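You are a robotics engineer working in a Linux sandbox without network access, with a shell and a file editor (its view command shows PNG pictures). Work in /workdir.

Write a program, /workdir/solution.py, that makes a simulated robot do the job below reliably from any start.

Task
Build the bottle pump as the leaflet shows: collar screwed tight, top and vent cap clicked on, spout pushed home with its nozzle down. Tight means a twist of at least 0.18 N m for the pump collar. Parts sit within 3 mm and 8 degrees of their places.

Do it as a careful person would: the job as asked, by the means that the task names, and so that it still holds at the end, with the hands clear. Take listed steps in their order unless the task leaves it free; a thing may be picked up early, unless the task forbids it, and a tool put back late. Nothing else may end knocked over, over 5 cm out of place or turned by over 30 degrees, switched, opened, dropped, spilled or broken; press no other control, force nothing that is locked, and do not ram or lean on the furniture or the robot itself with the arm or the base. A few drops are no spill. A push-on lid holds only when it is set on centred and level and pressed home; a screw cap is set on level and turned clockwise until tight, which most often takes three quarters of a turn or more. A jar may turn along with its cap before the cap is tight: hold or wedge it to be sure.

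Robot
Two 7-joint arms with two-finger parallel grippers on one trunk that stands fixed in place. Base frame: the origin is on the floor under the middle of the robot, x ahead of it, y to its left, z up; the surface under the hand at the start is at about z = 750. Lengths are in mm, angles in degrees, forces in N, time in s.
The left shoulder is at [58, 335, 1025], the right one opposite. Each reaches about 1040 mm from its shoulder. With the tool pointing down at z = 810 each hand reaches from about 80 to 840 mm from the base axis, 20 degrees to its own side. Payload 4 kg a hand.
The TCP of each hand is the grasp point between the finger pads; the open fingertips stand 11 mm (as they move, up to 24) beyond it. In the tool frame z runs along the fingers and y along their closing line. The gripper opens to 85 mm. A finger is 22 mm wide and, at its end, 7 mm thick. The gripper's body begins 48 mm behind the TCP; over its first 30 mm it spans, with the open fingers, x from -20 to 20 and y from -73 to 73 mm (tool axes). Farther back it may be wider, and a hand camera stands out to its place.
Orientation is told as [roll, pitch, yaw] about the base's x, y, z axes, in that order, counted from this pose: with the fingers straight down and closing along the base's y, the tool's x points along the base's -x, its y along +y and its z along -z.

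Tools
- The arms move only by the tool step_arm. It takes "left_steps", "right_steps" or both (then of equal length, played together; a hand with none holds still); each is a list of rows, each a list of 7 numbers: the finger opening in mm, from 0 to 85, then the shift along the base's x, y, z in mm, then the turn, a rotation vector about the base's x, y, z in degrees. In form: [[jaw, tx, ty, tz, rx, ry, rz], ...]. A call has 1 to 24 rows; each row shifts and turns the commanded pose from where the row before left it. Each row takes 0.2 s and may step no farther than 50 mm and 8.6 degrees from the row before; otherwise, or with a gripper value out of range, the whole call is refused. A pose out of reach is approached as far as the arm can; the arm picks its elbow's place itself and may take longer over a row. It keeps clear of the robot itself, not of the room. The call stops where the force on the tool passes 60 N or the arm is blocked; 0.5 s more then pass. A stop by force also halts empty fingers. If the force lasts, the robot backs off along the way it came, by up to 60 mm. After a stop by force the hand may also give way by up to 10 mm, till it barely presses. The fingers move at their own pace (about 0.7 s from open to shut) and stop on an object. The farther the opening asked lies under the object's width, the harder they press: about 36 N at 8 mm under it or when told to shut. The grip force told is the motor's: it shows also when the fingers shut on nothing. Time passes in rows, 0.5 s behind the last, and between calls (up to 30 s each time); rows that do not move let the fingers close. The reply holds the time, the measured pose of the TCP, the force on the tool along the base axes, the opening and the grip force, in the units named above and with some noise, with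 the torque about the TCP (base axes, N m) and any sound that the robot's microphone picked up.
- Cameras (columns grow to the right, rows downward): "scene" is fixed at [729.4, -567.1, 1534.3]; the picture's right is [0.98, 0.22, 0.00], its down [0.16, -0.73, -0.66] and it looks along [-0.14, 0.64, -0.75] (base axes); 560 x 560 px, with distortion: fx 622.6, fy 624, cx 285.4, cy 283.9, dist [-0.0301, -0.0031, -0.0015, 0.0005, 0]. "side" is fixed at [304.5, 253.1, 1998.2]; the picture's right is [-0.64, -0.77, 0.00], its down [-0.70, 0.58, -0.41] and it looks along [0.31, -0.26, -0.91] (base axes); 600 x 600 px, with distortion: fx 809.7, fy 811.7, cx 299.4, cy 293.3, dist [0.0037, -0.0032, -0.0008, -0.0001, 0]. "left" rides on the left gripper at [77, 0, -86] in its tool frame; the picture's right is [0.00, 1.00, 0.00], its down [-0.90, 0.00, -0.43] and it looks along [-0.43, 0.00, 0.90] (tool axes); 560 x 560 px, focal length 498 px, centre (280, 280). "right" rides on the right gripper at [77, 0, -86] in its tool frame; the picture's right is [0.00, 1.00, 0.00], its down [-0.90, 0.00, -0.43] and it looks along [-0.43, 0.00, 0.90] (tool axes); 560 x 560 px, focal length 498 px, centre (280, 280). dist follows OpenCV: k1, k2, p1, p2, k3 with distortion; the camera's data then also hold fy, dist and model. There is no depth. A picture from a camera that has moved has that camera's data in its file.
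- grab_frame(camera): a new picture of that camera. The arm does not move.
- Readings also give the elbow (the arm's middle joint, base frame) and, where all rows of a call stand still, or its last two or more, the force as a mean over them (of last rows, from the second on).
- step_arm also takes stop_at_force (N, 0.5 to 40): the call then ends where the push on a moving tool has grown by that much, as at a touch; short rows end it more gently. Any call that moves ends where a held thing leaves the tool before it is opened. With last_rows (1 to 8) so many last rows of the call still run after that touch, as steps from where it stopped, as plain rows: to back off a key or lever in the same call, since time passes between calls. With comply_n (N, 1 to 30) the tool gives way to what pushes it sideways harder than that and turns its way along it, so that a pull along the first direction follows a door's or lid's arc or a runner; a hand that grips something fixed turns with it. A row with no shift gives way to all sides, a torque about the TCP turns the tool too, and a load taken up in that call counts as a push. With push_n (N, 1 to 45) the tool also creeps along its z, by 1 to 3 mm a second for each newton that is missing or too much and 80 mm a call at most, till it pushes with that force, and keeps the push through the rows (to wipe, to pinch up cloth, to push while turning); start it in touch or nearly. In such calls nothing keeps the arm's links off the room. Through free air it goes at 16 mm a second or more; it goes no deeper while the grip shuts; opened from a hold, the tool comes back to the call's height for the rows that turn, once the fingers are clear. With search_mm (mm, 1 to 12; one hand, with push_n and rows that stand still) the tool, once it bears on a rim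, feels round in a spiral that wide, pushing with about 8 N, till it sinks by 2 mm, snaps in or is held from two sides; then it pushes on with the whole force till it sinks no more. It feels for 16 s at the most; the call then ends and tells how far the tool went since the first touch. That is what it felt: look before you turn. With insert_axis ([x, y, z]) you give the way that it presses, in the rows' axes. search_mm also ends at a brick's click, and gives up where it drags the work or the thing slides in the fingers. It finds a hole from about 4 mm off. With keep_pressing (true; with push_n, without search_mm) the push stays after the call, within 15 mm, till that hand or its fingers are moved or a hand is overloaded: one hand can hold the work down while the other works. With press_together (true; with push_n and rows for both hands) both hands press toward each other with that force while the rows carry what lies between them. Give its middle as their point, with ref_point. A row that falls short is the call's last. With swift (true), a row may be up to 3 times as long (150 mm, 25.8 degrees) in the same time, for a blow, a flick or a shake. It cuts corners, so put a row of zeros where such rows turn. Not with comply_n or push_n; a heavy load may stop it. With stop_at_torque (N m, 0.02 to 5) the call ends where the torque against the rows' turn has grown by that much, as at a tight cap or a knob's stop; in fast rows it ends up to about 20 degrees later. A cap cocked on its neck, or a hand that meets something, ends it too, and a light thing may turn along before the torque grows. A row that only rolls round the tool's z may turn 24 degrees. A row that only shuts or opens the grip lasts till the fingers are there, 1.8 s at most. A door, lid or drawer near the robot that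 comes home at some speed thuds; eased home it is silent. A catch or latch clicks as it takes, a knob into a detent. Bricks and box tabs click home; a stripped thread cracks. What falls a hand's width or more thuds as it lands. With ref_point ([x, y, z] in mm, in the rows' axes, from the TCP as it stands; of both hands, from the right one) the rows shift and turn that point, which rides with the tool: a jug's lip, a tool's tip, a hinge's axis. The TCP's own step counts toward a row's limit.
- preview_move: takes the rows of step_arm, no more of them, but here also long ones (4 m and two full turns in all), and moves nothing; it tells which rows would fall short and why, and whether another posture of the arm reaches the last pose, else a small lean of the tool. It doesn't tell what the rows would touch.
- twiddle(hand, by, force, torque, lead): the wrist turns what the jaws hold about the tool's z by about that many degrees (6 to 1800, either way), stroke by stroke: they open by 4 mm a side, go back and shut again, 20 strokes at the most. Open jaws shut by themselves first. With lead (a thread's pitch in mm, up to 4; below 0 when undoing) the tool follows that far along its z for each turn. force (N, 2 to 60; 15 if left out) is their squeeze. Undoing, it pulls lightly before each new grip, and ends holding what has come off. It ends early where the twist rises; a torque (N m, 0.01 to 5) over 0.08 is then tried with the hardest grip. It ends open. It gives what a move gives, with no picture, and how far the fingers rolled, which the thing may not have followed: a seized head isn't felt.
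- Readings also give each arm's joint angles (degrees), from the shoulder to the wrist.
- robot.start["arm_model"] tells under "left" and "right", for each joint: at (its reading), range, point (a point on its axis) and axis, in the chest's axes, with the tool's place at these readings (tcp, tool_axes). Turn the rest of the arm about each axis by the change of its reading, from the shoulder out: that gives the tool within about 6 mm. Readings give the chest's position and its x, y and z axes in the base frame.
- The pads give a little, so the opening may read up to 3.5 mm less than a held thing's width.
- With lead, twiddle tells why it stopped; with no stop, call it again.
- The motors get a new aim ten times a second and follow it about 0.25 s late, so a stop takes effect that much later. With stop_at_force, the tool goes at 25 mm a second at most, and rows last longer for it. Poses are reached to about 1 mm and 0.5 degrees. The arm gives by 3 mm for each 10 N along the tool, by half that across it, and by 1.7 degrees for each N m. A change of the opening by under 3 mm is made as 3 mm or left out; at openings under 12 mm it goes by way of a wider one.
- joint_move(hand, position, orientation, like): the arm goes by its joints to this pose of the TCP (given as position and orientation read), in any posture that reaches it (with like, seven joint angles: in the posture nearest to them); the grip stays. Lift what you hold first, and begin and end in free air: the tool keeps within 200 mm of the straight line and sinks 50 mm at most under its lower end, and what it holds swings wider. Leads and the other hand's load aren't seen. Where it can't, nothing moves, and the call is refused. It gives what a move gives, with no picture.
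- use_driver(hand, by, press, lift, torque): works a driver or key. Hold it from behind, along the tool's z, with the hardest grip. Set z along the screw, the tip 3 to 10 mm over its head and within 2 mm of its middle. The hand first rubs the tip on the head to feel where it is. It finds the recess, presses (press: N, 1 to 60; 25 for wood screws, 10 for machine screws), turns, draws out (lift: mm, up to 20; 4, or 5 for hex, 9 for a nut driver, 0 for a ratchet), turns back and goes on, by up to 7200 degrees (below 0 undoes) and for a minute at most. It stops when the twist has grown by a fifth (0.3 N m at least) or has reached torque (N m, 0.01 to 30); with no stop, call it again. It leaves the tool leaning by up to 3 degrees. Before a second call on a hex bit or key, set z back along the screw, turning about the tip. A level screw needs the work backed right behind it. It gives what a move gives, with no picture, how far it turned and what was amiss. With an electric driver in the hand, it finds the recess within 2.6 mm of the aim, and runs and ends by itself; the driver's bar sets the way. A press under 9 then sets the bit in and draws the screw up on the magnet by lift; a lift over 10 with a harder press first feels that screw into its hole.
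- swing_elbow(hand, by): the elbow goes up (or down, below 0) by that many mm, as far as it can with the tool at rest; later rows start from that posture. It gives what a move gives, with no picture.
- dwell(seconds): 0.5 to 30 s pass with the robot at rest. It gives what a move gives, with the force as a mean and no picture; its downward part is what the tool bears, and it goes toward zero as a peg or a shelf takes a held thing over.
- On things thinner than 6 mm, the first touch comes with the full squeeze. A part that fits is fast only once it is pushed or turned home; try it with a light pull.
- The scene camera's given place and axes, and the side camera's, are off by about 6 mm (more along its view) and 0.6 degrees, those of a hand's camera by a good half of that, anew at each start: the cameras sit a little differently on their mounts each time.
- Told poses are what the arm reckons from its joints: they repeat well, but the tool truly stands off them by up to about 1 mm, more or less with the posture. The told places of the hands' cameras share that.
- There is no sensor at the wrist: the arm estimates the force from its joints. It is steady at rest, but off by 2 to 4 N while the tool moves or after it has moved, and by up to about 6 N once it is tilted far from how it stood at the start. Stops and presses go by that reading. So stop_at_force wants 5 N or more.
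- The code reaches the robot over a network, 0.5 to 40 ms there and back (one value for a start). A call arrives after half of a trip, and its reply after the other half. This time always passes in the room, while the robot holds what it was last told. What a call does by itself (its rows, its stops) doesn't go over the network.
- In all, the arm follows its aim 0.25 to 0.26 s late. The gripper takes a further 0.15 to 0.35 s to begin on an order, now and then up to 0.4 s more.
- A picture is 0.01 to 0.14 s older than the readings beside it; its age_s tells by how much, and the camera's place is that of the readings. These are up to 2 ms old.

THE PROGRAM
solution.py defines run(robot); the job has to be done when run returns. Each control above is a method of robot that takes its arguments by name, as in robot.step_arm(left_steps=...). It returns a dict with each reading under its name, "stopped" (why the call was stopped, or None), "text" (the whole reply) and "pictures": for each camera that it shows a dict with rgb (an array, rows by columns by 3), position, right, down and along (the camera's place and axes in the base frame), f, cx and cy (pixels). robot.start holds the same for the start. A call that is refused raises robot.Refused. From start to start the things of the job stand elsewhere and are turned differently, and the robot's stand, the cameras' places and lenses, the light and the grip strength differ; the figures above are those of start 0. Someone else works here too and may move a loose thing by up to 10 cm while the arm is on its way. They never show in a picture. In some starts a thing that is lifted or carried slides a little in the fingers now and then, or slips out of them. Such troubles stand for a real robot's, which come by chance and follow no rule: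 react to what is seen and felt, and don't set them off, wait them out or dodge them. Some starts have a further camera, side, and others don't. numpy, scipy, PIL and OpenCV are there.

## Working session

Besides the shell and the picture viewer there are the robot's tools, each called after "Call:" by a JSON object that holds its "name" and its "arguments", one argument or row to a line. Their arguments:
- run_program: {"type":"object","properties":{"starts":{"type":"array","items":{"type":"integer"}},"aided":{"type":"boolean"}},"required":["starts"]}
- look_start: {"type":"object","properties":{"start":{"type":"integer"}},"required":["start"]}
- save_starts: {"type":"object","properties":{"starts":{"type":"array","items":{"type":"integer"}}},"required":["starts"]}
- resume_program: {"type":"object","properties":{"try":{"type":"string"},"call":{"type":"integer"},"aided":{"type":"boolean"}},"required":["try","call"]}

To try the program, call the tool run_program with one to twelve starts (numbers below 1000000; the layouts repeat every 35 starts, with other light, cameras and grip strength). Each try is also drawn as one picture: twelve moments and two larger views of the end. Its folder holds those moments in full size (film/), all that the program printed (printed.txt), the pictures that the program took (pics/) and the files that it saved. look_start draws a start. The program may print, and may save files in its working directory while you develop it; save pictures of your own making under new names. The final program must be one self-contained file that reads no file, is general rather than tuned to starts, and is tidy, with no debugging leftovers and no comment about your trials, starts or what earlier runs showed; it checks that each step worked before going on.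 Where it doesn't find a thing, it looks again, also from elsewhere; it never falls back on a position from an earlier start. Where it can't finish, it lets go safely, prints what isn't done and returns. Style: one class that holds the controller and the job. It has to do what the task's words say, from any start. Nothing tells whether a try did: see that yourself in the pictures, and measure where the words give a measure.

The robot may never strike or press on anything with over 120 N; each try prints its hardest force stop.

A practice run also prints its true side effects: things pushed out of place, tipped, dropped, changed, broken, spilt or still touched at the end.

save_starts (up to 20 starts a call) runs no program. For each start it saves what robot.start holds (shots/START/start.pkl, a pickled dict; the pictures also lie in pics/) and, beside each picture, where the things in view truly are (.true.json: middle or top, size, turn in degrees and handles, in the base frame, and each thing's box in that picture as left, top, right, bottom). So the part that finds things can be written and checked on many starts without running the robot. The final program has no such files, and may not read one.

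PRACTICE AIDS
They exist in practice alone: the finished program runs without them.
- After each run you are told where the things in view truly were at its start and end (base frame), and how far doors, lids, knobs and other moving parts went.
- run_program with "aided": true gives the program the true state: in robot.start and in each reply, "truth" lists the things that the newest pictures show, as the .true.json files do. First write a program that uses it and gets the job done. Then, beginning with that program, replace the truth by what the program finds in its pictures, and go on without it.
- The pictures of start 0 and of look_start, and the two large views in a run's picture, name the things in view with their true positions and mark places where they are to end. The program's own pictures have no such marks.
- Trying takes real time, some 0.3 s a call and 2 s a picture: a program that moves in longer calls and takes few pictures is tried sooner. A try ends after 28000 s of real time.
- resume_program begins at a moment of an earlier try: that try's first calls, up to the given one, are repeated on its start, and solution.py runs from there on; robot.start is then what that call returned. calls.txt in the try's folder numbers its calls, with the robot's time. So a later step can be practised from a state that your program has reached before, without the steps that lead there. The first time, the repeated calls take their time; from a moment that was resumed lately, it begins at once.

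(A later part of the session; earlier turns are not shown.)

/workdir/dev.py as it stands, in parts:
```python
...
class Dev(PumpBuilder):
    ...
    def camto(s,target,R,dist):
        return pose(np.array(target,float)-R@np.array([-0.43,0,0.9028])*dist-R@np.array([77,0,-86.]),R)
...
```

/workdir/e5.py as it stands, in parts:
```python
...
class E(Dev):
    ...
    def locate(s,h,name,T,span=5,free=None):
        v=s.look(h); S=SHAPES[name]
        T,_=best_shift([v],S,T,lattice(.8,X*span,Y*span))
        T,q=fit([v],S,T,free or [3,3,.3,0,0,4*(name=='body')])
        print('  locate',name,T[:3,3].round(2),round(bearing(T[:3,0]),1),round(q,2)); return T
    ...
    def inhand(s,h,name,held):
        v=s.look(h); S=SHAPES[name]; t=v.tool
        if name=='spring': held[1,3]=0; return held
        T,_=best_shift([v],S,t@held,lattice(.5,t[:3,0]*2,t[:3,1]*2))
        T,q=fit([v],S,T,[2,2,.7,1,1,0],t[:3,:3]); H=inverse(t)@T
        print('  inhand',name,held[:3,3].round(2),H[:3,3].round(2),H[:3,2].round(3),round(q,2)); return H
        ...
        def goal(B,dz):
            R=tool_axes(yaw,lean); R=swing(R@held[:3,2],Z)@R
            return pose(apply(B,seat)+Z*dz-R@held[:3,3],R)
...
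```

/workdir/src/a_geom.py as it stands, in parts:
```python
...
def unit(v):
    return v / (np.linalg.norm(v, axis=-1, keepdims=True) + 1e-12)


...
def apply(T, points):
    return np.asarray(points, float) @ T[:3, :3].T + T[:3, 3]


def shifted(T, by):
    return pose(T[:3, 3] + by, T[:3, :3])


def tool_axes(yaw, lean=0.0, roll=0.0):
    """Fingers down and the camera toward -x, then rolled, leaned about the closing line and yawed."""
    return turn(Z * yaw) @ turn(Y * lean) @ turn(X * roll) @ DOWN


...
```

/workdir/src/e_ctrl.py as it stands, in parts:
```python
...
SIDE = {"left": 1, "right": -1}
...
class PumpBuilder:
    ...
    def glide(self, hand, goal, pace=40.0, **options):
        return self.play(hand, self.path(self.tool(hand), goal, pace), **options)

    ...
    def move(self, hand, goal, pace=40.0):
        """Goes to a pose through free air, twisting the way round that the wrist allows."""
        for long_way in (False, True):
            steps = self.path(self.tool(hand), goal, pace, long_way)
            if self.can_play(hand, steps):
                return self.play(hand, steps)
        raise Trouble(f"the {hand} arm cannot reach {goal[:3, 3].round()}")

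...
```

```bash
cd /workdir; cat src/c_vision.py src/e_ctrl.py
```

```text
# -------------------------------------------------------------------- vision

def make_view(picture, mount, tool, opening):
    """A hand camera's picture with its pose (corrected by mount), edge maps and the fingers in front of it."""
    told = pose(picture["position"], np.array([picture["right"], picture["down"], picture["along"]]).T)
    image = cv2.GaussianBlur(picture["rgb"].astype(np.float32), (0, 0), 0.7)
    image *= 100 / max(np.median(image), 10)
    return Record(image=image, camera=told @ mount, f=picture["f"], centre=np.array([picture["cx"], picture["cy"]]) - 0.5,
                  tool=tool, blockers=[(finger_shape(round(opening, 1)), tool)], maps={})


def project(view, points):
    q = (points - view.camera[:3, 3]) @ view.camera[:3, :3]
    return view.centre + view.f * q[..., :2] / np.maximum(q[..., 2:], 1)


def in_frame(view, uv, margin=3):
    return np.all((uv > margin) & (uv < np.array(view.image.shape[1::-1]) - 1 - margin), axis=-1)


def sample(image, uv):
    flat = uv.reshape(-1, 2).astype(np.float32)
    n = len(flat)
    flat = np.vstack([flat, np.zeros((-n % 1024 + 1024, 2), np.float32)]).reshape(-1, 1024, 2)
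    out = cv2.remap(image, flat, None, cv2.INTER_LINEAR, borderMode=cv2.BORDER_REPLICATE)
    return out.reshape(-1, *image.shape[2:])[:n].reshape(*uv.shape[:-1], *image.shape[2:])


def hidden(points, eye, blockers):
    """Which points have one of the (shape, pose) blockers between them and the eye."""
    steps = np.r_[np.arange(0.6, 6, 0.6), np.arange(6, 100, 1.5)]
    rays = points[:, None] + unit(eye - points)[:, None] * steps[:, None]
    result = np.zeros(len(points), bool)
    for shape, T in blockers:
        local = apply(inverse(T), rays)
        for solid in shape:
            result |= contains(solid, local).any(1)
    return result


def visible_edges(view, shape, T, pixels=5.0, blockers=None):
    """Edge points of a shape at pose T that the view sees, in the shape's frame, and their picture normals."""
    eye = view.camera[:3, 3]
    gap = pixels * np.linalg.norm(eye - T[:3, 3]) / view.f
    found = [solid_edges(solid, apply(inverse(T), eye), gap) for solid in shape]
    points, tangents = (np.vstack(part) for part in zip(*found))
    world = apply(T, points)
    uv = project(view, world)
    along = project(view, apply(T, points + 0.1 * tangents)) - uv
    keep = in_frame(view, uv)
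    keep[keep] = ~hidden(world[keep], eye, [(shape, T)] + (view.blockers if blockers is None else blockers))
    return points[keep], unit(along[keep])[:, ::-1] * [1, -1]


def edge_map(view, blur):
    """Colour structure tensor of the picture, relative to the local brightness."""
    if blur not in view.maps:
        level = np.log(cv2.GaussianBlur(view.image, (0, 0), 0.8) + 12)
        gx, gy = (cv2.Sobel(level, cv2.CV_32F, *d, scale=1 / 8) for d in ((1, 0), (0, 1)))
        tensor = np.dstack([(gx * gx).sum(2), (gx * gy).sum(2), (gy * gy).sum(2)])
        size = np.sqrt(tensor[..., 0] + tensor[..., 2])
        floor = max(3 * np.median(size), 0.02)
        tensor /= (size ** 2 + floor ** 2)[..., None]
        view.maps[blur] = cv2.GaussianBlur(np.dstack([tensor[..., 0] - tensor[..., 2], 2 * tensor[..., 1]]), (0, 0), blur)
    return view.maps[blur]


def edge_agreement(view, uv, normals, blur):
    """From -1 to 1: how clearly the picture has edges at these places, lying across these normals."""
    m = sample(edge_map(view, blur), uv)
    return (m[..., 0] * (normals[:, 0] ** 2 - normals[:, 1] ** 2) + m[..., 1] * 2 * normals[:, 0] * normals[:, 1]) * in_frame(view, uv)


def best_shift(views, shape, T, shifts, blur=1.5, blockers=None):
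    """T moved by the one of the shifts at which the edges agree best, and that agreement."""
    total, count = np.zeros(len(shifts)), 1e-9
    for view in views:
        points, normals = visible_edges(view, shape, T, blockers=blockers)
        total += edge_agreement(view, project(view, apply(T, points) + shifts[:, None]), normals, blur).sum(1)
        count += len(points)
    return shifted(T, shifts[np.argmax(total)]), total.max() / count


def lattice(step, *spans):
    """All sums of multiples of step along the given half-span vectors."""
    shifts = np.zeros((1, 3))
    for span in spans:
        n = int(np.ceil(np.linalg.norm(span) / step))
        shifts = (shifts[:, None] + np.outer(np.linspace(-1, 1, 2 * n + 1), span)).reshape(-1, 3)
    return shifts


def nearest_edges(view, uv, normals, reach):
    """For each place: the offset along its normal to the likeliest edge, and how strong that is (0 to 1)."""
    offsets = np.arange(-reach - 1, reach + 1.01, 0.5)
    lines = uv[:, None] + normals[:, None] * offsets[:, None]
    side = normals[:, None, ::-1] * [1, -1]
    profile = sum(sample(view.image, lines + k * side) for k in (-1.5, 0, 1.5)) / 3
    slope = np.linalg.norm(profile[:, 2:] - profile[:, :-2], axis=2) / (profile.mean((1, 2))[:, None] + 15)
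    a, b, c = slope[:, :-2], slope[:, 1:-1], slope[:, 2:]
    strength = b ** 2 / (b ** 2 + 0.05 ** 2) * (b >= a) * (b > c)
    k = np.argmax(strength * np.sqrt(b) * np.exp(-0.5 * (offsets[2:-2] / (0.7 * reach)) ** 2), axis=1)
    a, b, c, strength = (v[np.arange(len(uv)), k] for v in (a, b, c, strength))
    return offsets[2:-2][k] + 0.25 * np.clip((a - c) / np.minimum(a - 2 * b + c, -1e-9), -1, 1), strength


def adjust(groups, spread, reaches=(5, 3, 2, 2)):
    """Robust least squares of model edges against picture edges.

    Each group is (view, shape, place, blockers); place(p) gives the shape's pose for parameters p, which
    have the prior spreads given. Returns p and the share of the model's edges that the pictures bear out.
    """
    spread = np.maximum(np.asarray(spread, float), 1e-6)
    p, support = np.zeros(len(spread)), 0.0
    for reach in reaches:
        rows, gaps, strengths = [], [], []
        for view, shape, place, blockers in groups:
            points, normals = visible_edges(view, shape, place(p), blockers=blockers)
            uv = project(view, apply(place(p), points))
            gap, strength = nearest_edges(view, uv, normals, reach)
            rows.append(np.stack([((project(view, apply(place(p + 0.01 * e), points)) - uv) * normals).sum(1) / 0.01
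                                  for e in np.eye(len(p))], 1))
            gaps.append(gap)
            strengths.append(strength)
        J, gap, strength = np.vstack(rows), np.concatenate(gaps), np.concatenate(strengths)
        if len(gap) < 12:
            return p, 0.0
        step = np.zeros(len(p))
        for scale in (reach, reach / 2, reach / 3, reach / 3):
            weight = 0.5 * strength / (1 + ((gap - J @ step) / scale) ** 2) ** 2
            step = np.linalg.solve(J.T * weight @ J + np.diag(spread ** -2), J.T * weight @ gap - p / spread ** 2)
        p = p + step
        support = np.mean(strength * np.exp(-0.5 * (gap - J @ step) ** 2))
    return p, support


def fit(views, shape, T, spread, axes=np.eye(3), pivot=(0, 0, 0), reaches=(5, 3, 2, 2)):
    """Refines pose T; spread gives the leeway for shifts along and turns about the axes (mm, degrees)."""
    centre = apply(T, pivot)

    def place(p):
        R = turn(axes @ p[3:])
        return pose(centre - R @ centre + axes @ p[:3], R) @ T

    p, support = adjust([(view, shape, place, None) for view in views], spread, reaches)
    return place(p), support


def fit_mount(views, shape, T):
    """Corrects the camera mount of the views, which all show a shape standing still near pose T."""
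    told, mount = [view.camera for view in views], pose()
    for reach in (8, 6, 4, 3, 2, 2):
        def place(p, view, k, T=T):
            seen = pose(T[:3, 3] + p[6:9] + p[10 + 3 * k:13 + 3 * k], turn(Z * p[9]) @ T[:3, :3])
            return view.camera @ inverse(pose(p[:3], turn(p[3:6]))) @ inverse(view.camera) @ seen

        groups = [(view, shape, lambda p, view=view, k=k: place(p, view, k), None) for k, view in enumerate(views)]
        p, support = adjust(groups, [3] * 3 + [0.15] * 3 + [3] * 4 + [0.15] * 3 * len(views), (reach,))
        mount = mount @ pose(p[:3], turn(p[3:6]))
        T = pose(T[:3, 3] + p[6:9], turn(Z * p[9]) @ T[:3, :3])
        for view, camera in zip(views, told):
            view.camera = camera @ mount
    return mount, T, support


# ------------------------------------------------------------ controller, job

HANDS = ("left", "right")
SIDE = {"left": 1, "right": -1}


class Trouble(Exception):
    """A step could not be done."""


class PumpBuilder:
    def __init__(self, robot):
        self.robot = robot
        self.state = robot.start
        self.opening = {hand: 85.0 for hand in HANDS}
        self.mount = {hand: pose() for hand in HANDS}
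        self.shoulder = {hand: np.array(robot.start["arm_model"][hand]["point"][1]) + robot.start["chest position"]
                         for hand in HANDS}

    # ---- readings and plain moves

    def call(self, control, **arguments):
        reply = getattr(self.robot, control)(**arguments)
        if "left_position" in reply:
            self.state = reply
        return reply

    def tool(self, hand):
        R = Rotation.from_euler("xyz", self.state[hand + "_orientation"], degrees=True).as_matrix()
        return pose(self.state[hand + "_position"], R @ DOWN)

    def width(self, hand):
        return self.state[hand + "_gripper_width"]

    def force(self, hand):
        return np.array(self.state[hand + "_wrist_force"])

    def play(self, hand, steps, **options):
        """Runs (shift, turn) steps; returns why they were stopped, or None."""
        rows = [[float(v) for v in (self.opening[hand], *shift, *rotation)] for shift, rotation in steps]
        for k in range(0, len(rows), 24):
            stopped = self.call("step_arm", **{hand + "_steps": rows[k:k + 24]}, **options)["stopped"]
            if stopped:
                return stopped
        return None

    def rest(self, hand, rows=1, **options):
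        return self.play(hand, [(np.zeros(3), np.zeros(3))] * rows, **options)

    def jaws(self, hand, opening):
        self.opening[hand] = float(np.clip(opening, 0, 85))
        self.rest(hand)

    @staticmethod
    def path(start, goal, pace=40.0, long_way=False):
        """Steps along the straight line; the tool swings to its new direction while it twists about it."""
        A, B = start[:3, :3], goal[:3, :3]
        tilt = turn_of(swing(A[:, 2], B[:, 2]))
        twist = turn_of((turn(tilt) @ A).T @ B)[2]
        twist -= long_way * 360 * np.sign(twist)
        shift = goal[:3, 3] - start[:3, 3]
        n = int(max(np.linalg.norm(shift) / pace, (np.linalg.norm(tilt) + abs(twist)) / min(8.0, pace))) + 1
        axes = [turn(tilt * k / n) @ A @ turn(Z * twist * k / n) for k in range(n + 1)]
        return [(shift / n, turn_of(b @ a.T)) for a, b in zip(axes, axes[1:])]

    def glide(self, hand, goal, pace=40.0, **options):
        return self.play(hand, self.path(self.tool(hand), goal, pace), **options)

    def nudge(self, hand, shift, pace=40.0, **options):
        n = int(np.linalg.norm(shift) / pace) + 1
        return self.play(hand, [(np.asarray(shift, float) / n, np.zeros(3))] * n, **options)

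    def miss(self, hand, goal):
        now = self.tool(hand)
        return np.linalg.norm(goal[:3, 3] - now[:3, 3]), np.linalg.norm(turn_of(goal[:3, :3] @ now[:3, :3].T))

    def settle(self, hand, goal, within=0.3):
        for _ in range(4):
            distance, tilt = self.miss(hand, goal)
            if distance < within and tilt < 0.4:
                break
            self.glide(hand, goal)

    def can_play(self, hand, steps):
        """Asks the robot whether the arm can follow the steps."""
        size = len(steps) // 24 + 1
        rows = []
        for k in range(0, len(steps), size):
            R = np.eye(3)
            for _, rotation in steps[k:k + size]:
                R = turn(rotation) @ R
            rows.append([float(v) for v in (self.opening[hand], *sum(s for s, _ in steps[k:k + size]), *turn_of(R))])
        return "fall short" not in self.robot.preview_move(**{hand + "_steps": rows})["text"]

    def repose(self, hand, goal, like):
        orientation = Rotation.from_matrix(goal[:3, :3] @ DOWN).as_euler("xyz", degrees=True)
        return self.call("joint_move", hand=hand, position=[float(v) for v in goal[:3, 3]],
                         orientation=[float(v) for v in orientation], like=[float(v) for v in like])["stopped"]

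    def move(self, hand, goal, pace=40.0):
        """Goes to a pose through free air, twisting the way round that the wrist allows."""
        for long_way in (False, True):
            steps = self.path(self.tool(hand), goal, pace, long_way)
            if self.can_play(hand, steps):
                return self.play(hand, steps)
        raise Trouble(f"the {hand} arm cannot reach {goal[:3, 3].round()}")

    def look(self, hand):
        self.rest(hand)
        picture = self.call("grab_frame", camera=hand)["pictures"][hand]
        return make_view(picture, self.mount[hand], self.tool(hand), self.width(hand))
```

```bash
cd /workdir; cat dev.py e5.py b.sh; cat runs/009_start1/printed.txt | cut -c1-300 | tail -60; ls runs/009_start1
```

```text
import pickle
class Dev(PumpBuilder):
    tr={}
    def call(s,control,**a):
        r=super().call(control,**a)
        for k in r.get('truth') or []: s.tr[k['name']]=k
        if r.get('stopped'): print('   STOP',r['stopped'][:90])
        ex={k:v for k,v in r.items() if not k.startswith(('left_','right_','chest','left joints','right joints')) and k not in('stopped','text','time_s','truth','pictures','taken') and not k.startswith('stopped in')}
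        if ex: print('   EXTRA',ex)
        return r
    def show(s,h,tag=''):
        l=s.state
        print(tag,'t',l['time_s'],h,l[h+'_position'],l[h+'_orientation'],'F',l[h+'_wrist_force'],'M',l[h+'_moment'],'w',l[h+'_gripper_width'],l[h+'_gripper_force'])
    def pic(s,cam,name=None):
        if name and cam in HANDS: s.rest(cam)
        p=dict(s.call('grab_frame',camera=cam)['pictures'][cam])
        if name: pickle.dump((p,{k:v for k,v in s.state.items() if k!='pictures'},s.tr),open(name+'.pkl','wb'))
        return p
    def camto(s,target,R,dist):
        return pose(np.array(target,float)-R@np.array([-0.43,0,0.9028])*dist-R@np.array([77,0,-86.]),R)
def P(p,yaw=180,lean=0,roll=0): return pose(p,tool_axes(yaw,lean,roll))
def other(h): return 'left' if h=='right' else 'right'
class E(Dev):
    table=750.3
    def park(s,h):
        s.opening[h]=85
        t=s.tool(h)
        if t[2,3]<950: s.nudge(h,Z*(950-t[2,3]))
        s.move(h,P([350,SIDE[h]*380,1000],180))
    def locate(s,h,name,T,span=5,free=None):
        v=s.look(h); S=SHAPES[name]
        T,_=best_shift([v],S,T,lattice(.8,X*span,Y*span))
        T,q=fit([v],S,T,free or [3,3,.3,0,0,4*(name=='body')])
        print('  locate',name,T[:3,3].round(2),round(bearing(T[:3,0]),1),round(q,2)); return T
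    def pick(s,h,name,tip,w,yaw=None,lean=0,squeeze=5):
        s.pic('scene'); t=s.tr[{'vent cap':name,'spring cap':name}.get(name,'pump '+name)]
        c=np.array([*t['centre'][:2],t['foot_top_z'][0]+.3]); top=t['foot_top_z'][1]
        if yaw is None: yaw=bearing(c-s.shoulder[h])+180
        R=tool_axes(yaw,lean); s.opening[h]=min(85,w+24)
        s.move(h,pose([c[0],c[1],max(900,top+70)],R)); s.glide(h,pose([c[0],c[1],top+45],R))
        s.pic(h); t=s.tr[t['name']]
        if np.linalg.norm(c[:2]-t['centre'][:2])>3: print('moved'); return s.pick(h,name,tip,w,yaw,lean,squeeze)
        T=pose(c,turn(Z*t['yaw']))
        if name not in('spring',): T=s.locate(h,name,T,5 if name=='body' else 2)
        s.opening[h]=w+12
        G=pose(T[:3,3]+Z*tip-R[:,2]*fingertip(w),R)
        s.glide(h,shifted(G,Z*8)); s.glide(h,G,stop_at_force=8); s.jaws(h,w-squeeze); s.show(h,name)
        held=inverse(s.tool(h))@T
        s.nudge(h,Z*(s.table+175-s.tool(h)[2,3]))
        return held
    def inhand(s,h,name,held):
        v=s.look(h); S=SHAPES[name]; t=v.tool
        if name=='spring': held[1,3]=0; return held
        T,_=best_shift([v],S,t@held,lattice(.5,t[:3,0]*2,t[:3,1]*2))
        T,q=fit([v],S,T,[2,2,.7,1,1,0],t[:3,:3]); H=inverse(t)@T
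        print('  inhand',name,held[:3,3].round(2),H[:3,3].round(2),H[:3,2].round(3),round(q,2)); return H
    def calibrate(s,h):
        B=s.B[:3,3]; az=bearing(B-s.shoulder[h]); vs=[]
        for yaw,lean,d in ((180,25,230),(90,0,150),(270,0,150),(240,-25,170)):
            G=s.camto(B+Z*80,tool_axes(az+yaw,lean),d+20); s.move(h,G); vs.append(s.look(h))
        M,T,q=fit_mount(vs,SHAPES['body'],s.B); s.mount[h]=s.mount[h]@M; s.B=T
        print('mount',h,M[:3,3].round(2),turn_of(M[:3,:3]).round(2),T[:3,3].round(2),q)
    def setbody(s,yaw):
        h='left'; s.pic('scene'); y=s.tr['pump body']['yaw']
        held=s.pick(h,'body',74,50,y+(180 if abs(wrap(y-150))>90 else 0))
        G=pose([400,0,s.table],turn(Z*yaw))@inverse(held)
        s.move(h,shifted(G,Z*60)); s.glide(h,shifted(G,Z*8)); s.nudge(h,-Z*16,3,stop_at_force=6); s.B=s.tool(h)@held; s.jaws(h,85); s.nudge(h,Z*70)
    def hold(s,end,r,z,w):
        B=s.B; out=B[:3,0]*end
        R=tool_axes(bearing(out),70)
        G=pose(B[:3,3]+out*r+Z*z-R[:,2]*fingertip(w),R)
        s.opening['right']=45
        s.move('right',shifted(G,out*70+Z*130)); print(s.state['right_joint angles'])
        s.glide('right',shifted(G,out*45)); s.glide('right',shifted(G,out*5)); s.glide('right',G,stop_at_force=8); s.jaws('right',0); s.show('right','hold'); print(s.state['right_joint angles'])
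    def unhold(s):
        s.jaws('right',45); s.nudge('right',-s.tool('right')[:3,2]*60); s.park('right')
    def put(s,h,name,held,seat,clear,over,force,yaw=None):
        B=s.B; t=s.tool(h); lean=angle(t[:3,2],-Z)
        if yaw is None: yaw=bearing(B[:3,3]-s.shoulder[h])+180
        def goal(B,dz):
            R=tool_axes(yaw,lean); R=swing(R@held[:3,2],Z)@R
            return pose(apply(B,seat)+Z*dz-R@held[:3,3],R)
        G=goal(B,clear+25); s.move(h,shifted(G,-G[:3,0]*-0+Z*20+np.array([0,SIDE[h]*60,0])))
        held=s.inhand(h,name,held)
        s.glide(h,shifted(goal(B,clear+20),unit(G[:3,0]*[1,1,0])*-35)); s.B=B=s.locate(h,'body',B,3)
        s.glide(h,goal(B,clear+10)); s.settle(h,goal(B,clear+2),.45); s.show(h,'hover'); print('   err',(s.tool(h)[:3,3]-goal(B,clear+2)[:3,3]).round(2))
        s.pic(h,'hover_'+name.replace(' ','_'))
        st=s.nudge(h,-Z*(clear+2+over),2,stop_at_force=force); s.show(h,'down')
        print('   part at',apply(inverse(B),(s.tool(h)@held)[:3,3]).round(2)); return held
    def release(s,h,name):
        s.jaws(h,s.width(h)+10); s.nudge(h,Z*45); s.opening[h]=70; s.pic(h,'after_'+name.replace(' ','_'))
        s.pic('right','side_'+name.replace(' ','_'))
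        t=s.tr[{'vent cap':name,'spring cap':name}.get(name,'pump '+name)]; print('   truth',t,s.tr['pump body'])
def run(robot):
    s=E(robot)
    s.park('right'); s.park('left')
    s.setbody(-95); s.calibrate('left'); s.park('left'); s.calibrate('right'); s.park('right')
    held=s.pick('left','vent cap',3,16,squeeze=8)
    s.hold(1,33,55,19)
    s.put('left','vent cap',held,PEG,7,8,8,yaw=265)
    for f in (8,8,8):
        s.nudge('left',-Z*4,1,stop_at_force=f); s.show('left',f'push{f}')
    s.release('left','vent cap'); s.unhold()
    s.setbody(85)
    s.move('right',s.camto(s.B[:3,3]+Z*100,tool_axes(70,-55),260))
    for name,tip,w,z,clear in (('valve',22,14,72,16),('spring',26,28.4,72,34),('spring cap',7,30,106,6),('bellows',25,42,86,40)):
        held=s.pick('left',name,tip,w,yaw={'spring':90,'bellows':90}.get(name))
        s.put('left',name,held,[0,0,z],clear,8,6); s.release('left',name)
    pickle.dump((s.B,s.mount),open('state.pkl','wb'))
#!/bin/bash
cd /workdir; cat src/[a-y]_*.py dev.py $1 > solution.py; python3 -m py_compile solution.py
[-46.2, 90.9, -62.6, 127.8, -68.3, 1.0, 176.3]
  inhand vent cap [-0.54  0.56 27.86] [-2.27  1.14 27.98] [-0.    -0.005 -1.   ] 0.84
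  locate body [401.63   1.26 750.16] -93.9 0.69
   STOP stopped in row 1 (left hand): the force on the tool passed its limit at 75 N (the readings
   EXTRA {'stops so far': '1, the hardest at 75 N'}
   EXTRA {'stops so far': '1, the hardest at 75 N'}
   STOP stopped in row 1 (left hand): the force on the tool passed its limit at 80 N (the readings
   EXTRA {'stops so far': '2, the hardest at 80 N'}
   EXTRA {'stops so far': '2, the hardest at 80 N'}
hover t 102.0 left [407.2, 37.6, 866.7] [0.3, -1.8, -95.0] F [-1.7, -11.3, 45.3] M [0.06, 0.59, 0.1] w 15.6 29.7
   err [ 3.28 -9.81 21.47]
   EXTRA {'stops so far': '2, the hardest at 80 N'}
   STOP stopped in row 4 (left hand): the force on the tool changed by as much as was asked; the c
   EXTRA {'stops so far': '2, the hardest at 80 N'}
down t 104.0 left [408.2, 36.7, 867.7] [0.1, -1.6, -94.9] F [-1.8, -0.6, 7.0] M [0.37, 0.26, -0.13] w 15.6 29.9
   part at [-32.89   5.12  89.58]
   STOP stopped in row 5 (left hand): the force on the tool changed by as much as was asked; the c
   EXTRA {'stops so far': '2, the hardest at 80 N'}
push8 t 105.8 left [408.3, 36.8, 867.7] [0.2, -1.6, -94.8] F [-0.4, -1.1, 4.4] M [0.35, 0.18, -0.12] w 15.6 29.9
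   STOP stopped in row 5 (left hand): the force on the tool changed by as much as was asked; the c
   EXTRA {'stops so far': '2, the hardest at 80 N'}
push8 t 107.6 left [408.4, 36.7, 867.7] [0.2, -1.6, -94.8] F [-0.3, -1.6, 3.9] M [0.4, 0.15, -0.13] w 15.6 29.9
   STOP stopped in row 5 (left hand): the force on the tool changed by as much as was asked; the c
   EXTRA {'stops so far': '2, the hardest at 80 N'}
push8 t 109.4 left [408.6, 36.6, 867.7] [0.2, -1.6, -94.8] F [-0.1, -1.9, 3.2] M [0.39, 0.12, -0.1] w 15.6 29.9
   EXTRA {'stops so far': '2, the hardest at 80 N'}
   EXTRA {'stops so far': '2, the hardest at 80 N'}
   EXTRA {'stops so far': '2, the hardest at 80 N'}
   EXTRA {'stops so far': '2, the hardest at 80 N'}
   truth {'name': 'vent cap', 'centre': [409.0, 38.0, 847.0], 'size': [16.0, 16.0, 18.0], 'yaw': -35.0, 'tilt': 40, 'foot_top_z': [833.0, 861.0]} {'name': 'pump body', 'centre': [404.0, 15.0, 802.0], 'size': [103.0, 72.0, 92.0], 'yaw': -95.0, 'tilt': 13, 'foot_top_z': [745.0, 859.0]}
   EXTRA {'stops so far': '2, the hardest at 80 N'}
   EXTRA {'stops so far': '2, the hardest at 80 N'}
   EXTRA {'stops so far': '2, the hardest at 80 N'}
   EXTRA {'stops so far': '2, the hardest at 80 N'}
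   EXTRA {'stops so far': '2, the hardest at 80 N'}
   EXTRA {'stops so far': '2, the hardest at 80 N'}
   EXTRA {'stops so far': '2, the hardest at 80 N'}
  locate body [404.16   8.95 750.26] -94.0 0.69
   EXTRA {'stops so far': '2, the hardest at 80 N'}
   EXTRA {'stops so far': '2, the hardest at 80 N'}
   EXTRA {'stops so far': '2, the hardest at 80 N'}
body t 132.0 left [404.1, 8.4, 845.4] [-0.1, 0.0, 86.0] F [0.2, -1.0, -0.1] M [0.12, -0.05, 0.04] w 50.0 20.6
   EXTRA {'stops so far': '2, the hardest at 80 N'}
   EXTRA {'stops so far': '2, the hardest at 80 N'}
   EXTRA {'stops so far': '2, the hardest at 80 N'}
   STOP stopped in row 6 (left hand): the force on the tool changed by as much as was asked; the c
   EXTRA {'stops so far': '2, the hardest at 80 N'}
   EXTRA {'stops so far': '2, the hardest at 80 N'}
   EXTRA {'stops so far': '2, the hardest at 80 N'}
Traceback (most recent call last):
  File "solution.py", line 570, in run
    s.move('right',s.camto(s.B[:3,3]+Z*100,tool_axes(70,-55),260))
    ~~~~~~^^^^^^^^^^^^^^^^^^^^^^^^^^^^^^^^^^^^^^^^^^^^^^^^^^^^^^^^
  File "solution.py", line 458, in move
    raise Trouble(f"the {hand} arm cannot reach {goal[:3, 3].round()}")
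<run_path>.Trouble: the right arm cannot reach [ 352. -134.  907.]
after_vent_cap.pkl
calls.txt
film
film.png
hover_vent_cap.pkl
pics
printed.txt
side_vent_cap.pkl
solution.py
```

```bash
cd /workdir; grep -v EXTRA runs/009_start1/printed.txt | cut -c1-260 | head -30; ls runs/009_start1/pics runs/009_start1/film; cat util.py vv.py; sed -n 1,200p xlib.py
```

```text
  locate body [508.58 102.37 753.97] 173.0 0.64
body t 19.1 left [509.0, 102.8, 849.3] [-0.2, 0.1, 172.9] F [2.2, -1.1, 0.4] M [0.48, 0.2, -0.01] w 50.0 21.1
   STOP stopped in row 6 (left hand): the force on the tool changed by as much as was asked; the c
mount left [-0.93 -1.15 -3.62] [ 0.23  0.09 -0.28] [400.34   1.46 750.02] 0.6594129078086396
mount right [-0.23 -0.88  2.8 ] [-0.72  0.64  0.04] [400.37   1.43 750.28] 0.49804873793069204
  locate vent cap [584.32 292.4  755.24] -133.0 0.86
vent cap t 81.6 left [585.0, 292.9, 783.1] [0.0, -0.2, 175.2] F [-0.1, -1.1, -0.8] M [0.24, 0.0, 0.12] w 16.0 29.7
[-14.8, 37.6, 0.8, 131.5, -75.9, 72.8, 168.6]
hold t 92.4 right [396.0, -54.7, 813.6] [-1.4, 70.3, -96.2] F [-0.6, 2.2, -2.5] M [0.32, -0.22, -0.22] w 19.6 43.4
[-46.2, 90.9, -62.6, 127.8, -68.3, 1.0, 176.3]
  inhand vent cap [-0.54  0.56 27.86] [-2.27  1.14 27.98] [-0.    -0.005 -1.   ] 0.84
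  locate body [401.63   1.26 750.16] -93.9 0.69
   STOP stopped in row 1 (left hand): the force on the tool passed its limit at 75 N (the readings
   STOP stopped in row 1 (left hand): the force on the tool passed its limit at 80 N (the readings
hover t 102.0 left [407.2, 37.6, 866.7] [0.3, -1.8, -95.0] F [-1.7, -11.3, 45.3] M [0.06, 0.59, 0.1] w 15.6 29.7
   err [ 3.28 -9.81 21.47]
   STOP stopped in row 4 (left hand): the force on the tool changed by as much as was asked; the c
down t 104.0 left [408.2, 36.7, 867.7] [0.1, -1.6, -94.9] F [-1.8, -0.6, 7.0] M [0.37, 0.26, -0.13] w 15.6 29.9
   part at [-32.89   5.12  89.58]
   STOP stopped in row 5 (left hand): the force on the tool changed by as much as was asked; the c
push8 t 105.8 left [408.3, 36.8, 867.7] [0.2, -1.6, -94.8] F [-0.4, -1.1, 4.4] M [0.35, 0.18, -0.12] w 15.6 29.9
   STOP stopped in row 5 (left hand): the force on the tool changed by as much as was asked; the c
push8 t 107.6 left [408.4, 36.7, 867.7] [0.2, -1.6, -94.8] F [-0.3, -1.6, 3.9] M [0.4, 0.15, -0.13] w 15.6 29.9
   STOP stopped in row 5 (left hand): the force on the tool changed by as much as was asked; the c
push8 t 109.4 left [408.6, 36.6, 867.7] [0.2, -1.6, -94.8] F [-0.1, -1.9, 3.2] M [0.39, 0.12, -0.1] w 15.6 29.9
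   truth {'name': 'vent cap', 'centre': [409.0, 38.0, 847.0], 'size': [16.0, 16.0, 18.0], 'yaw': -35.0, 'tilt': 40, 'foot_top_z': [833.0, 861.0]} {'name': 'pump body', 'centre': [404.0, 15.0, 802.0], 'size': [103.0, 72.0, 92.0], 'yaw': -95.0, 'tilt': 13, 'foot
  locate body [404.16   8.95 750.26] -94.0 0.69
body t 132.0 left [404.1, 8.4, 845.4] [-0.1, 0.0, 86.0] F [0.2, -1.0, -0.1] M [0.12, -0.05, 0.04] w 50.0 20.6
   STOP stopped in row 6 (left hand): the force on the tool changed by as much as was asked; the c
Traceback (most recent call last):
runs/009_start1/film:
00_0s.png
01_10s.png
02_16s.png
03_32s.png
04_48s.png
05_59s.png
06_74s.png
07_88s.png
08_106s.png
09_122s.png
10_128s.png
11_143s.png

runs/009_start1/pics:
000_left.json
000_left.png
000_right.json
000_right.png
000_scene.json
000_scene.png
000_side.json
000_side.png
009_scene.json
009_scene.png
010_scene.json
010_scene.png
014_left.json
014_left.png
017_left.json
017_left.png
033_left.json
033_left.png
038_left.json
038_left.png
043_left.json
043_left.png
047_left.json
047_left.png
056_right.json
056_right.png
061_right.json
061_right.png
067_right.json
067_right.png
071_right.json
071_right.png
076_scene.json
076_scene.png
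080_left.json
080_left.png
082_left.json
082_left.png
099_left.json
099_left.png
102_left.json
102_left.png
110_left.json
110_left.png
120_left.json
120_left.png
122_right.json
122_right.png
129_scene.json
129_scene.png
130_scene.json
130_scene.png
134_left.json
134_left.png
137_left.json
137_left.png
import pickle, json, glob, numpy as np, cv2
from PIL import Image
def load(n): return pickle.load(open(f'/workdir/shots/{n}/start.pkl','rb'))
def truth(n):
    d={}
    for f in glob.glob(f'/workdir/shots/{n}/pics/*.true.json'):
        for t in json.load(open(f))['things']: d[t['name']]=t
    return d
def mont(ims,cols,path):
    h=max(i.shape[0] for i in ims); w=max(i.shape[1] for i in ims)
    rows=(len(ims)+cols-1)//cols
    M=np.zeros((rows*h,cols*w,3),np.uint8)
    for k,i in enumerate(ims):
        M[k//cols*h:k//cols*h+i.shape[0],k%cols*w:k%cols*w+i.shape[1]]=i
    Image.fromarray(M).save(path)
def pk(path): return pickle.load(open(path,'rb'))
def br(im,g=None):
    g=g or 235/np.percentile(im,99.5)
    return np.clip(im*g,0,255).astype(np.uint8)
def proj(p,P):
    d=np.array(P,float)-p['position']; z=d@p['along']
    return np.stack([p['cx']+p['f']*(d@p['right'])/z, p['cy']+p['f']*(d@p['down'])/z],-1)
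def projd(p,P):
    d=np.array(P,float)-p['position']; z=d@p['along']
    a=(d@p['right'])/z; b=(d@p['down'])/z
    if 'dist' in p:
        k1,k2,p1,p2,k3=p['dist']; r=a*a+b*b; k=1+k1*r+k2*r*r+k3*r**3
        a,b=a*k+2*p1*a*b+p2*(r+2*a*a), b*k+p1*(r+2*b*b)+2*p2*a*b
    return np.stack([p['cx']+p['f']*a, p['cy']+p.get('fy',p['f'])*b],-1)
def ortho(p,o,ex,ez,xr,zr,s=8,grid=5):
    xs=np.arange(xr[0],xr[1],1/s); zs=np.arange(zr[1],zr[0],-1/s)
    A,B=np.meshgrid(xs,zs)
    P=np.array(o,float)+A[...,None]*np.array(ex)+B[...,None]*np.array(ez)
    uv=proj(p,P).astype(np.float32)
    im=cv2.remap(br(p['rgb']),uv[...,0],uv[...,1],cv2.INTER_CUBIC).copy()
    for x in range(int(xr[0]),int(xr[1])):
        u=int((x-xr[0])*s); cv2.line(im,(u,0),(u,12 if x%5==0 else 5),(255,0,0),1)
        if x%10==0: cv2.putText(im,str(x),(u-8,26),0,0.45,(255,0,0),1)
    for z in range(int(zr[0]),int(zr[1])):
        v=int((zr[1]-z)*s); cv2.line(im,(0,v),(12 if z%5==0 else 5,v),(255,0,0),1)
        if z%10==0: cv2.putText(im,str(z),(14,v+4),0,0.45,(255,0,0),1)
    return im
import pickle,glob
from util import *
exec(''.join(open(f).read() for f in sorted(glob.glob('/workdir/src/[abcd]_*.py'))))
def toolpose(l,h): return pose(l[h+'_position'],Rotation.from_euler('xyz',l[h+'_orientation'],degrees=True).as_matrix()@DOWN)
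def V(path,h,mount=np.eye(4)):
    p,l,t=pk(path); v=make_view(p,mount,toolpose(l,h),l[h+'_gripper_width']); v.rgb=p['rgb']; v.l=l; v.t=t; return v
def overlay(v,items,zoom=3,size=None,centre=None,pixels=4):
    pts=[project(v,apply(T,visible_edges(v,sh,T,pixels,blockers=(b[0] if b else None))[0])) for sh,T,*b in items]
    a=np.vstack(pts)
    c=(a.min(0)+a.max(0))/2 if centre is None else np.array(centre,float)
    if size is None: size=int((a.max(0)-a.min(0)).max()+20); zoom=zoom/size if zoom>20 else zoom
    o=c-size/2
    M=np.array([[zoom,0,-o[0]*zoom],[0,zoom,-o[1]*zoom]])
    src=v.rgb if hasattr(v,'rgb') else np.clip(v.image,0,255).astype(np.uint8)
    im=br(cv2.warpAffine(src,M,(int(size*zoom),)*2,flags=cv2.INTER_CUBIC)).copy()
    for k,p in enumerate(pts):
        for q in p: cv2.circle(im,tuple(np.round((q-o)*zoom*16).astype(int)),14,[(255,0,0),(255,255,0),(0,255,255),(255,0,255)][k%4],-1,cv2.LINE_AA,4)
    return im
def calib(views,shape,T,extra=(),mount0=pose(),rng=(8,5,3,2,2)):
    """joint fit: mount(6)+object pose(4)+per view shifts"""
    told=[v.camera.copy() for v in views]
    M=mount0.copy()
    for r in rng:
        for v,c in zip(views,told): v.camera=c@M
        groups=[]
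        for k,v in enumerate(views):
            def place(p,v=v,k=k,T=T):
                d=pose(p[:3],turn(p[3:6]))
                return v.camera@inverse(d)@inverse(v.camera)@pose(T[:3,3]+p[6:9]+p[10+3*k:13+3*k],turn(Z*p[9])@T[:3,:3])
            groups.append((v,shape,place,None))
        p,s=adjust(groups,[3,3,3,.4,.4,.4,3,3,3,3]+[.3]*(3*len(views)),(r,))
        M=M@pose(p[:3],turn(p[3:6])); T=pose(T[:3,3]+p[6:9],turn(Z*p[9])@T[:3,:3])
    for v,c in zip(views,told): v.camera=c@M
    return M,T,p[10:].reshape(-1,3),s
def circles(views,Ts,shape,cands,frame=pose(),reach=3):
    for r,z in cands:
        r0,z0=r,z
        for it in range(3):
            A=[];b=[];w=[]
            for v,T in zip(views,Ts):
                th=np.linspace(0,2*np.pi,72,endpoint=False)
                f=lambda r,z,th: apply(T@frame,np.c_[r*np.cos(th),r*np.sin(th),np.full(len(th),z)])
                W=f(r,z,th); uv=project(v,W); n=unit(project(v,f(r,z,th+.01))-uv)[:,::-1]*[1,-1]
                k=~hidden(f(r0,z0,th),v.camera[:3,3],[(shape,T)]+v.blockers)&in_frame(v,uv)
                if not k.any(): continue
                g,s=nearest_edges(v,uv[k],n[k],reach if it==0 else 2)
                A.append(np.c_[((project(v,f(r+.1,z,th))-uv)*n).sum(1),((project(v,f(r,z+.1,th))-uv)*n).sum(1)][k]*10); b.append(g); w.append(s)
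            if not A: break
            A=np.vstack(A);b=np.concatenate(b);w=np.concatenate(w); d=np.zeros(2)
            for sc in (2,1,.7):
                ww=w/(1+((b-A@d)/sc)**2)**2; d=np.linalg.solve(A.T*ww@A+np.eye(2),A.T*ww@b)
            r+=d[0]; z+=d[1]
        print(f'  ({r0},{z0}) -> ({r:.2f},{z:.2f}) n={len(b)} sup={np.mean(w*np.exp(-.5*(b-A@d)**2)):.2f}')
import numpy as np, cv2, pickle, time
from scipy.spatial.transform import Rotation as Rot
R0=np.diag([-1.,1,-1])
def rv(v): return Rot.from_rotvec(np.array(v,float),degrees=True).as_matrix()
def ori2R(o): return Rot.from_euler('xyz',o,degrees=True).as_matrix()@R0
def R2ori(R): return Rot.from_matrix(R@R0).as_euler('xyz',degrees=True)
def tool(yaw=0,pitch=0,roll=0): return rv([0,0,yaw])@rv([0,pitch,0])@rv([roll,0,0])@R0
class X:
    def __init__(s,robot):
        s.r=robot; s.last=robot.start; s.n=0
        s.jaw={h:min(85,robot.start[h+'_gripper_width']) for h in('left','right')}
        s.tr={}
        s.upd(robot.start)
    def upd(s,rep):
        if 'left_position' in rep: s.last=rep
        t=rep.get('truth')
        if t:
            if isinstance(t,dict): t=t.get('things',t)
            for k in t: s.tr[k['name']]=k
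        return rep
    def pos(s,h): return np.array(s.last[h+'_position'],float)
    def R(s,h): return ori2R(s.last[h+'_orientation'])
    def show(s,h,tag=''):
        l=s.last
        print(tag,'t',l['time_s'],h,l[h+'_position'],l[h+'_orientation'],'F',l[h+'_wrist_force'],'M',l[h+'_moment'],'w',l[h+'_gripper_width'],l[h+'_gripper_force'],'stop',l['stopped'],{k:v for k,v in l.items() if 'sound' in k or 'heard' in k})
    def rows(s,h,rows,**k):
        return s.upd(s.r.step_arm(**{h+'_steps':[[float(x) for x in r] for r in rows]},**k))
    def go(s,h,p=None,R=None,jaw=None,step=40,astep=8,**k):
        if jaw is not None: s.jaw[h]=jaw
        d=np.zeros(3) if p is None else np.array(p,float)-s.pos(h)
        w=np.zeros(3) if R is None else Rot.from_matrix(R@s.R(h).T).as_rotvec(degrees=True)
        n=max(1,int(np.ceil(max(np.linalg.norm(d)/step,np.linalg.norm(w)/astep))))
        rows=[[s.jaw[h],*(d/n),*(w/n)]]*n
        for i in range(0,n,24):
            rep=s.rows(h,rows[i:i+24],**k)
            if rep['stopped']: print('STOP',rep['stopped']); break
        return rep
    def by(s,h,d,**k): return s.go(h,s.pos(h)+np.array(d,float),**k)
    def grip(s,h,jaw):
        s.jaw[h]=jaw
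        return s.rows(h,[[jaw,0,0,0,0,0,0]])
    def pic(s,cam,name=None):
        rep=s.upd(s.r.grab_frame(camera=cam))
        p=dict(rep['pictures'][cam])
        if name:
            pickle.dump((p,{k:v for k,v in s.last.items() if k!='pictures'},s.tr),open(name+'.pkl','wb'))
        return p
    def camto(s,h,target,R,dist):
        along=R@np.array([-0.43,0,0.9028]); c=np.array(target,float)-along*dist
        return c-R@np.array([77,0,-86.])
class Arm:
    def __init__(s,start,h):
        m=start['arm_model'][h]; C=np.array(start['chest axes']).T; o=np.array(start['chest position'])
        s.q0=np.array(m['at']); s.rng=np.array(m['range']); s.pt=np.array(m['point'])@C.T+o; s.ax=np.array(m['axis'])@C.T
        s.ax/=np.linalg.norm(s.ax,axis=1)[:,None]
        s.tcp=C@np.array(m['tcp'])+o; s.T=C@np.array(m['tool_axes']).T
        s.side=1 if h=='left' else -1
    def fk(s,q):
        R=np.eye(3); t=np.zeros(3); P=[];A=[]
        for p,a,d in zip(s.pt,s.ax,np.radians(q-s.q0)):
            P.append(R@p+t); A.append(R@a)
            Rj=cv2.Rodrigues(a*d)[0]
            t=t+R@(p-Rj@p); R=R@Rj
        return R@s.tcp+t,R@s.T,np.array(P),np.array(A)
    def ik(s,p,R,q,it=80):
        q=np.array(q,float)
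        for i in range(it):
            t,T,P,A=s.fk(q)
            e=np.r_[(p-t)/300,cv2.Rodrigues(R@T.T)[0].ravel()]
            if np.linalg.norm(e)<1e-4: break
            J=np.r_[np.cross(A,t-P).T/300,A.T]
            d=J.T@np.linalg.solve(J@J.T+1e-3*np.eye(6),e)
            d=np.degrees(d); d*=min(1,20/np.abs(d).max()); q+=d
            q=(q+180)%360-180
        return q,np.linalg.norm(e)*300
def jm(x,h,p,R,like=None):
    k={} if like is None else dict(like=[float(a) for a in like])
    return x.upd(x.r.joint_move(hand=h,position=[float(a) for a in p],orientation=[float(a) for a in R2ori(R)],**k))
```

View /workdir/runs/009_start1/film.png

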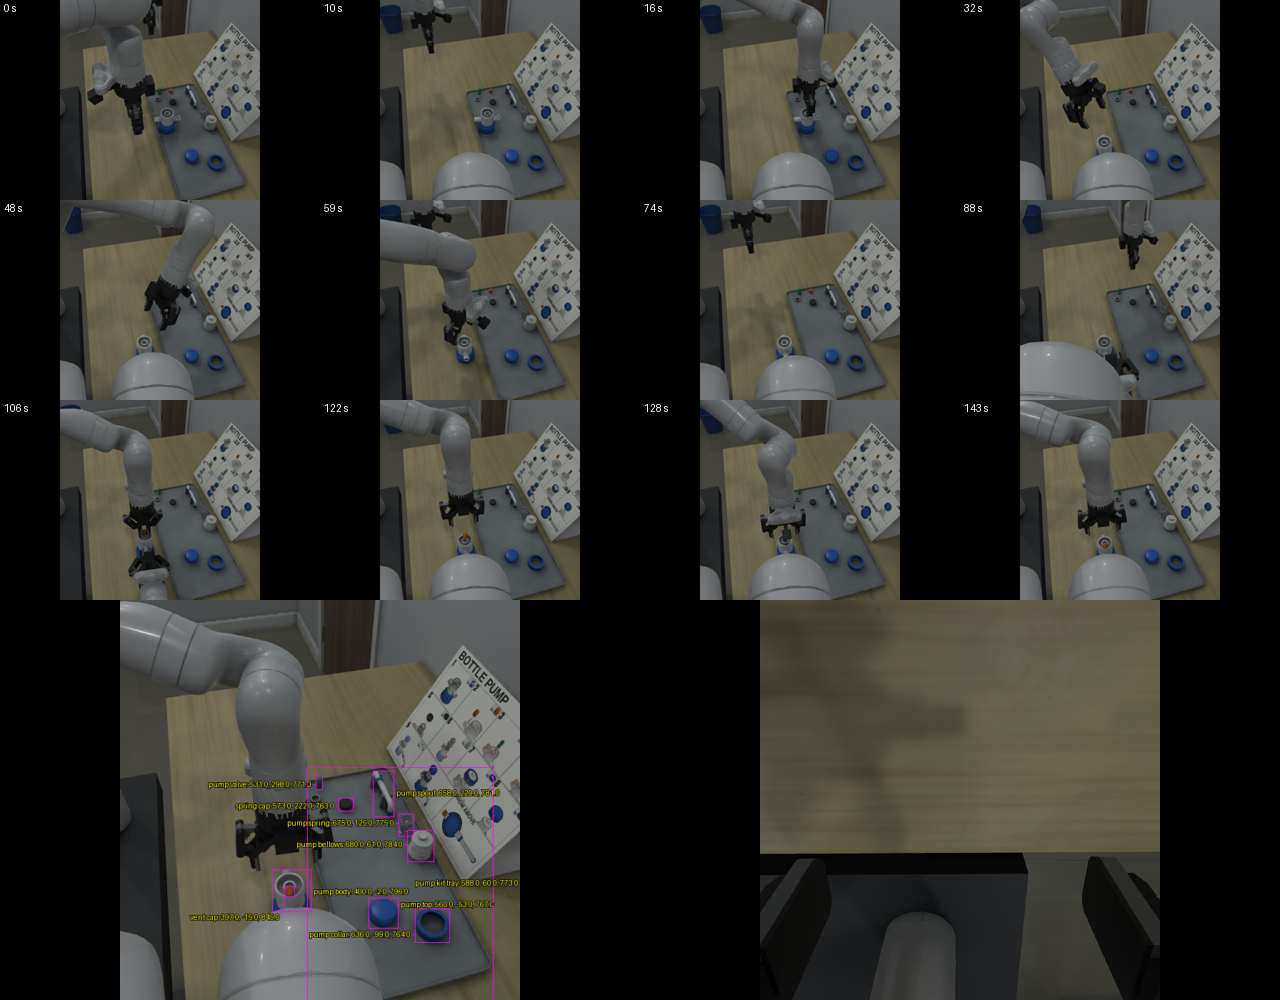

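```bash
cd /workdir; python3 - <<'E'
s=open('dev.py').read()
s=s.replace("'pictures','taken')","'pictures','taken','stops so far')")
open('dev.py','w').write(s)
s=open('e5.py').read()
old=s[s.index("        G=goal(B,clear+25); s.move"):s.index("        s.glide(h,goal(B,clear+10))")]
new='''        high=max(clear+25,125-seat[2])
        G=goal(B,high); s.move(h,shifted(G,Z*20+np.array([0,SIDE[h]*60,0])))
        held=s.inhand(h,name,held)
        s.glide(h,shifted(goal(B,high),unit(G[:3,0]*[1,1,0])*-35-(apply(B,seat)-B[:3,3])*[1,1,0])); s.B=B=s.locate(h,'body',B,3)
        s.glide(h,goal(B,high))
'''
s=s.replace(old,new)
s=s.replace("    s.move('right',s.camto(s.B[:3,3]+Z*100,tool_axes(70,-55),260))\n","    s.move('right',s.camto(s.B[:3,3]+Z*100,tool_axes(-100,30),260))\n")
open('e5.py','w').write(s)
E
./b.sh e5.py
```

```text
(no output)
```

Call:
{"name": "run_program", "arguments": {
  "starts": [1],
  "aided": true
}}

```text
start 1: the program crashed; ended at 151 s after 140 calls; force stops 0; side effects: none; picture: runs/010_start1/film.png
truly, at the start (base frame, mm): pump body middle [512.0, 103.0, 801.0], turned 173.0 degrees; pump valve middle [531.0, 298.0, 771.0], turned 5.0 degrees; pump spring middle [675.0, 125.0, 775.0], turned 82.0 degrees; spring cap middle [573.0, 222.0, 763.0], turned -107.0 degrees; pump bellows middle [680.0, 61.0, 784.0], turned -152.0 degrees; pump spout middle [658.0, 220.0, 781.0], turned -90.0 degrees; vent cap middle [584.0, 293.0, 764.0], turned -133.0 degrees; pump collar middle [636.0, -99.0, 764.0], turned 97.0 degrees; pump top middle [560.0, -53.0, 767.0], turned 99.0 degrees; pump kit tray middle [588.0, 60.0, 773.0], turned -90.0 degrees; pump leaflet middle [830.0, 182.0, 883.0], turned -90.0 degrees
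truly, at the end (base frame, mm): pump body middle [400.0, -1.0, 796.0], turned 85.0 degrees; pump valve middle [531.0, 298.0, 771.0], turned 5.0 degrees; pump spring middle [675.0, 125.0, 775.0], turned 82.0 degrees; spring cap middle [573.0, 222.0, 763.0], turned -107.0 degrees; pump bellows middle [680.0, 61.0, 784.0], turned -152.0 degrees; pump spout middle [658.0, 220.0, 781.0], turned -90.0 degrees; vent cap middle [396.0, -43.0, 817.0], turned 122.0 degrees; pump collar middle [636.0, -99.0, 764.0], turned 97.0 degrees; pump top middle [560.0, -53.0, 767.0], turned 99.0 degrees; pump kit tray middle [588.0, 60.0, 773.0], turned -90.0 degrees
8, -0.1, 175.8] F [-1.6, 2.9, 7.3] M [0.52, 0.01, 0.04] w 16.0 31.4
[-14.8, 37.5, 0.9, 131.1, -75.6, 73.1, 168.2]
hold t 97.0 right [396.0, -52.8, 814.1] [0.9, 70.0, -94.4] F [-1.5, 2.3, -1.4] M [0.22, -0.17, -0.26] w 19.6 43.1
[-47.0, 93.4, -65.2, 128.4, -67.5, -3.0, 176.4]
  inhand vent cap [-0.54  2.84 31.09] [-0.92  1.13 31.15] [ 0.006 -0.021 -1.   ] 0.83
  locate body [401.37   2.11 750.44] -94.4 0.74
hover t 108.1 left [404.9, 47.6, 848.4] [-1.2, 0.4, -94.9] F [0.2, -1.4, -0.1] M [0.26, 0.09, -0.14] w 16.0 31.0
   err [ 0.49  0.74 -0.14]
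   STOP stopped in row 8 (left hand): the force on the tool changed by as much as was asked; the c
   EXTRA {'heard': 'snap'}
down t 111.0 left [404.8, 46.6, 839.8] [-1.3, 0.4, -94.9] F [0.2, -1.3, -1.9] M [0.06, 0.09, -0.13] w 16.0 31.1
   part at [-43.82   0.34  58.26]
push8 t 112.5 left [405.2, 46.7, 839.5] [-1.3, 0.3, -94.9] F [-1.2, -0.6, 5.7] M [0.05, 0.17, -0.11] w 16.0 31.0
   STOP stopped in row 5 (left hand): the force on the tool changed by as much as was asked; the c
push8 t 114.3 left [405.2, 46.9, 839.5] [-1.2, 0.1, -94.8] F [0.2, -1.2, -0.1] M [0.12, 0.11, -0.1] w 16.0 31.6
   STOP stopped in row 5 (left hand): the force on the tool changed by as much as was asked; the c
push8 t 116.1 left [404.9, 46.9, 839.5] [-1.2, 0.1, -94.8] F [0.4, -0.9, -0.1] M [0.14, 0.03, -0.09] w 16.0 31.2
   truth {'name': 'vent cap', 'centre': [405.0, 47.0, 817.0], 'size': [16.0, 16.0, 18.0], 'yaw': -58.0, 'tilt': 0, 'foot_top_z': [808.0, 826.0]} {'name': 'pump body', 'centre': [401.0, 4.0, 796.0], 'size': [103.0, 72.0, 92.0], 'yaw': -95.0, 'tilt': 0, 'foot_top_z': [750.0, 842.0]}
  locate body [401.84   3.18 749.99] -94.4 0.75
body t 139.0 left [401.6, 3.1, 845.1] [0.1, 0.0, 85.0] F [-1.0, -1.1, -0.4] M [0.33, -0.2, -0.08] w 50.0 20.6
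   STOP stopped in row 6 (left hand): the force on the tool changed by as much as was asked; the c
Traceback (most recent call last):
  File "solution.py", line 572, in run
    s.move('right',s.camto(s.B[:3,3]+Z*100,tool_axes(-100,30),260))
    ~~~~~~^^^^^^^^^^^^^^^^^^^^^^^^^^^^^^^^^^^^^^^^^^^^^^^^^^^^^^^^^
  File "solution.py", line 458, in move
    raise Trouble(f"the {hand} arm cannot reach {goal[:3, 3].round()}")
<run_path>.Trouble: the right arm cannot reach [392. -43. 996.]
```

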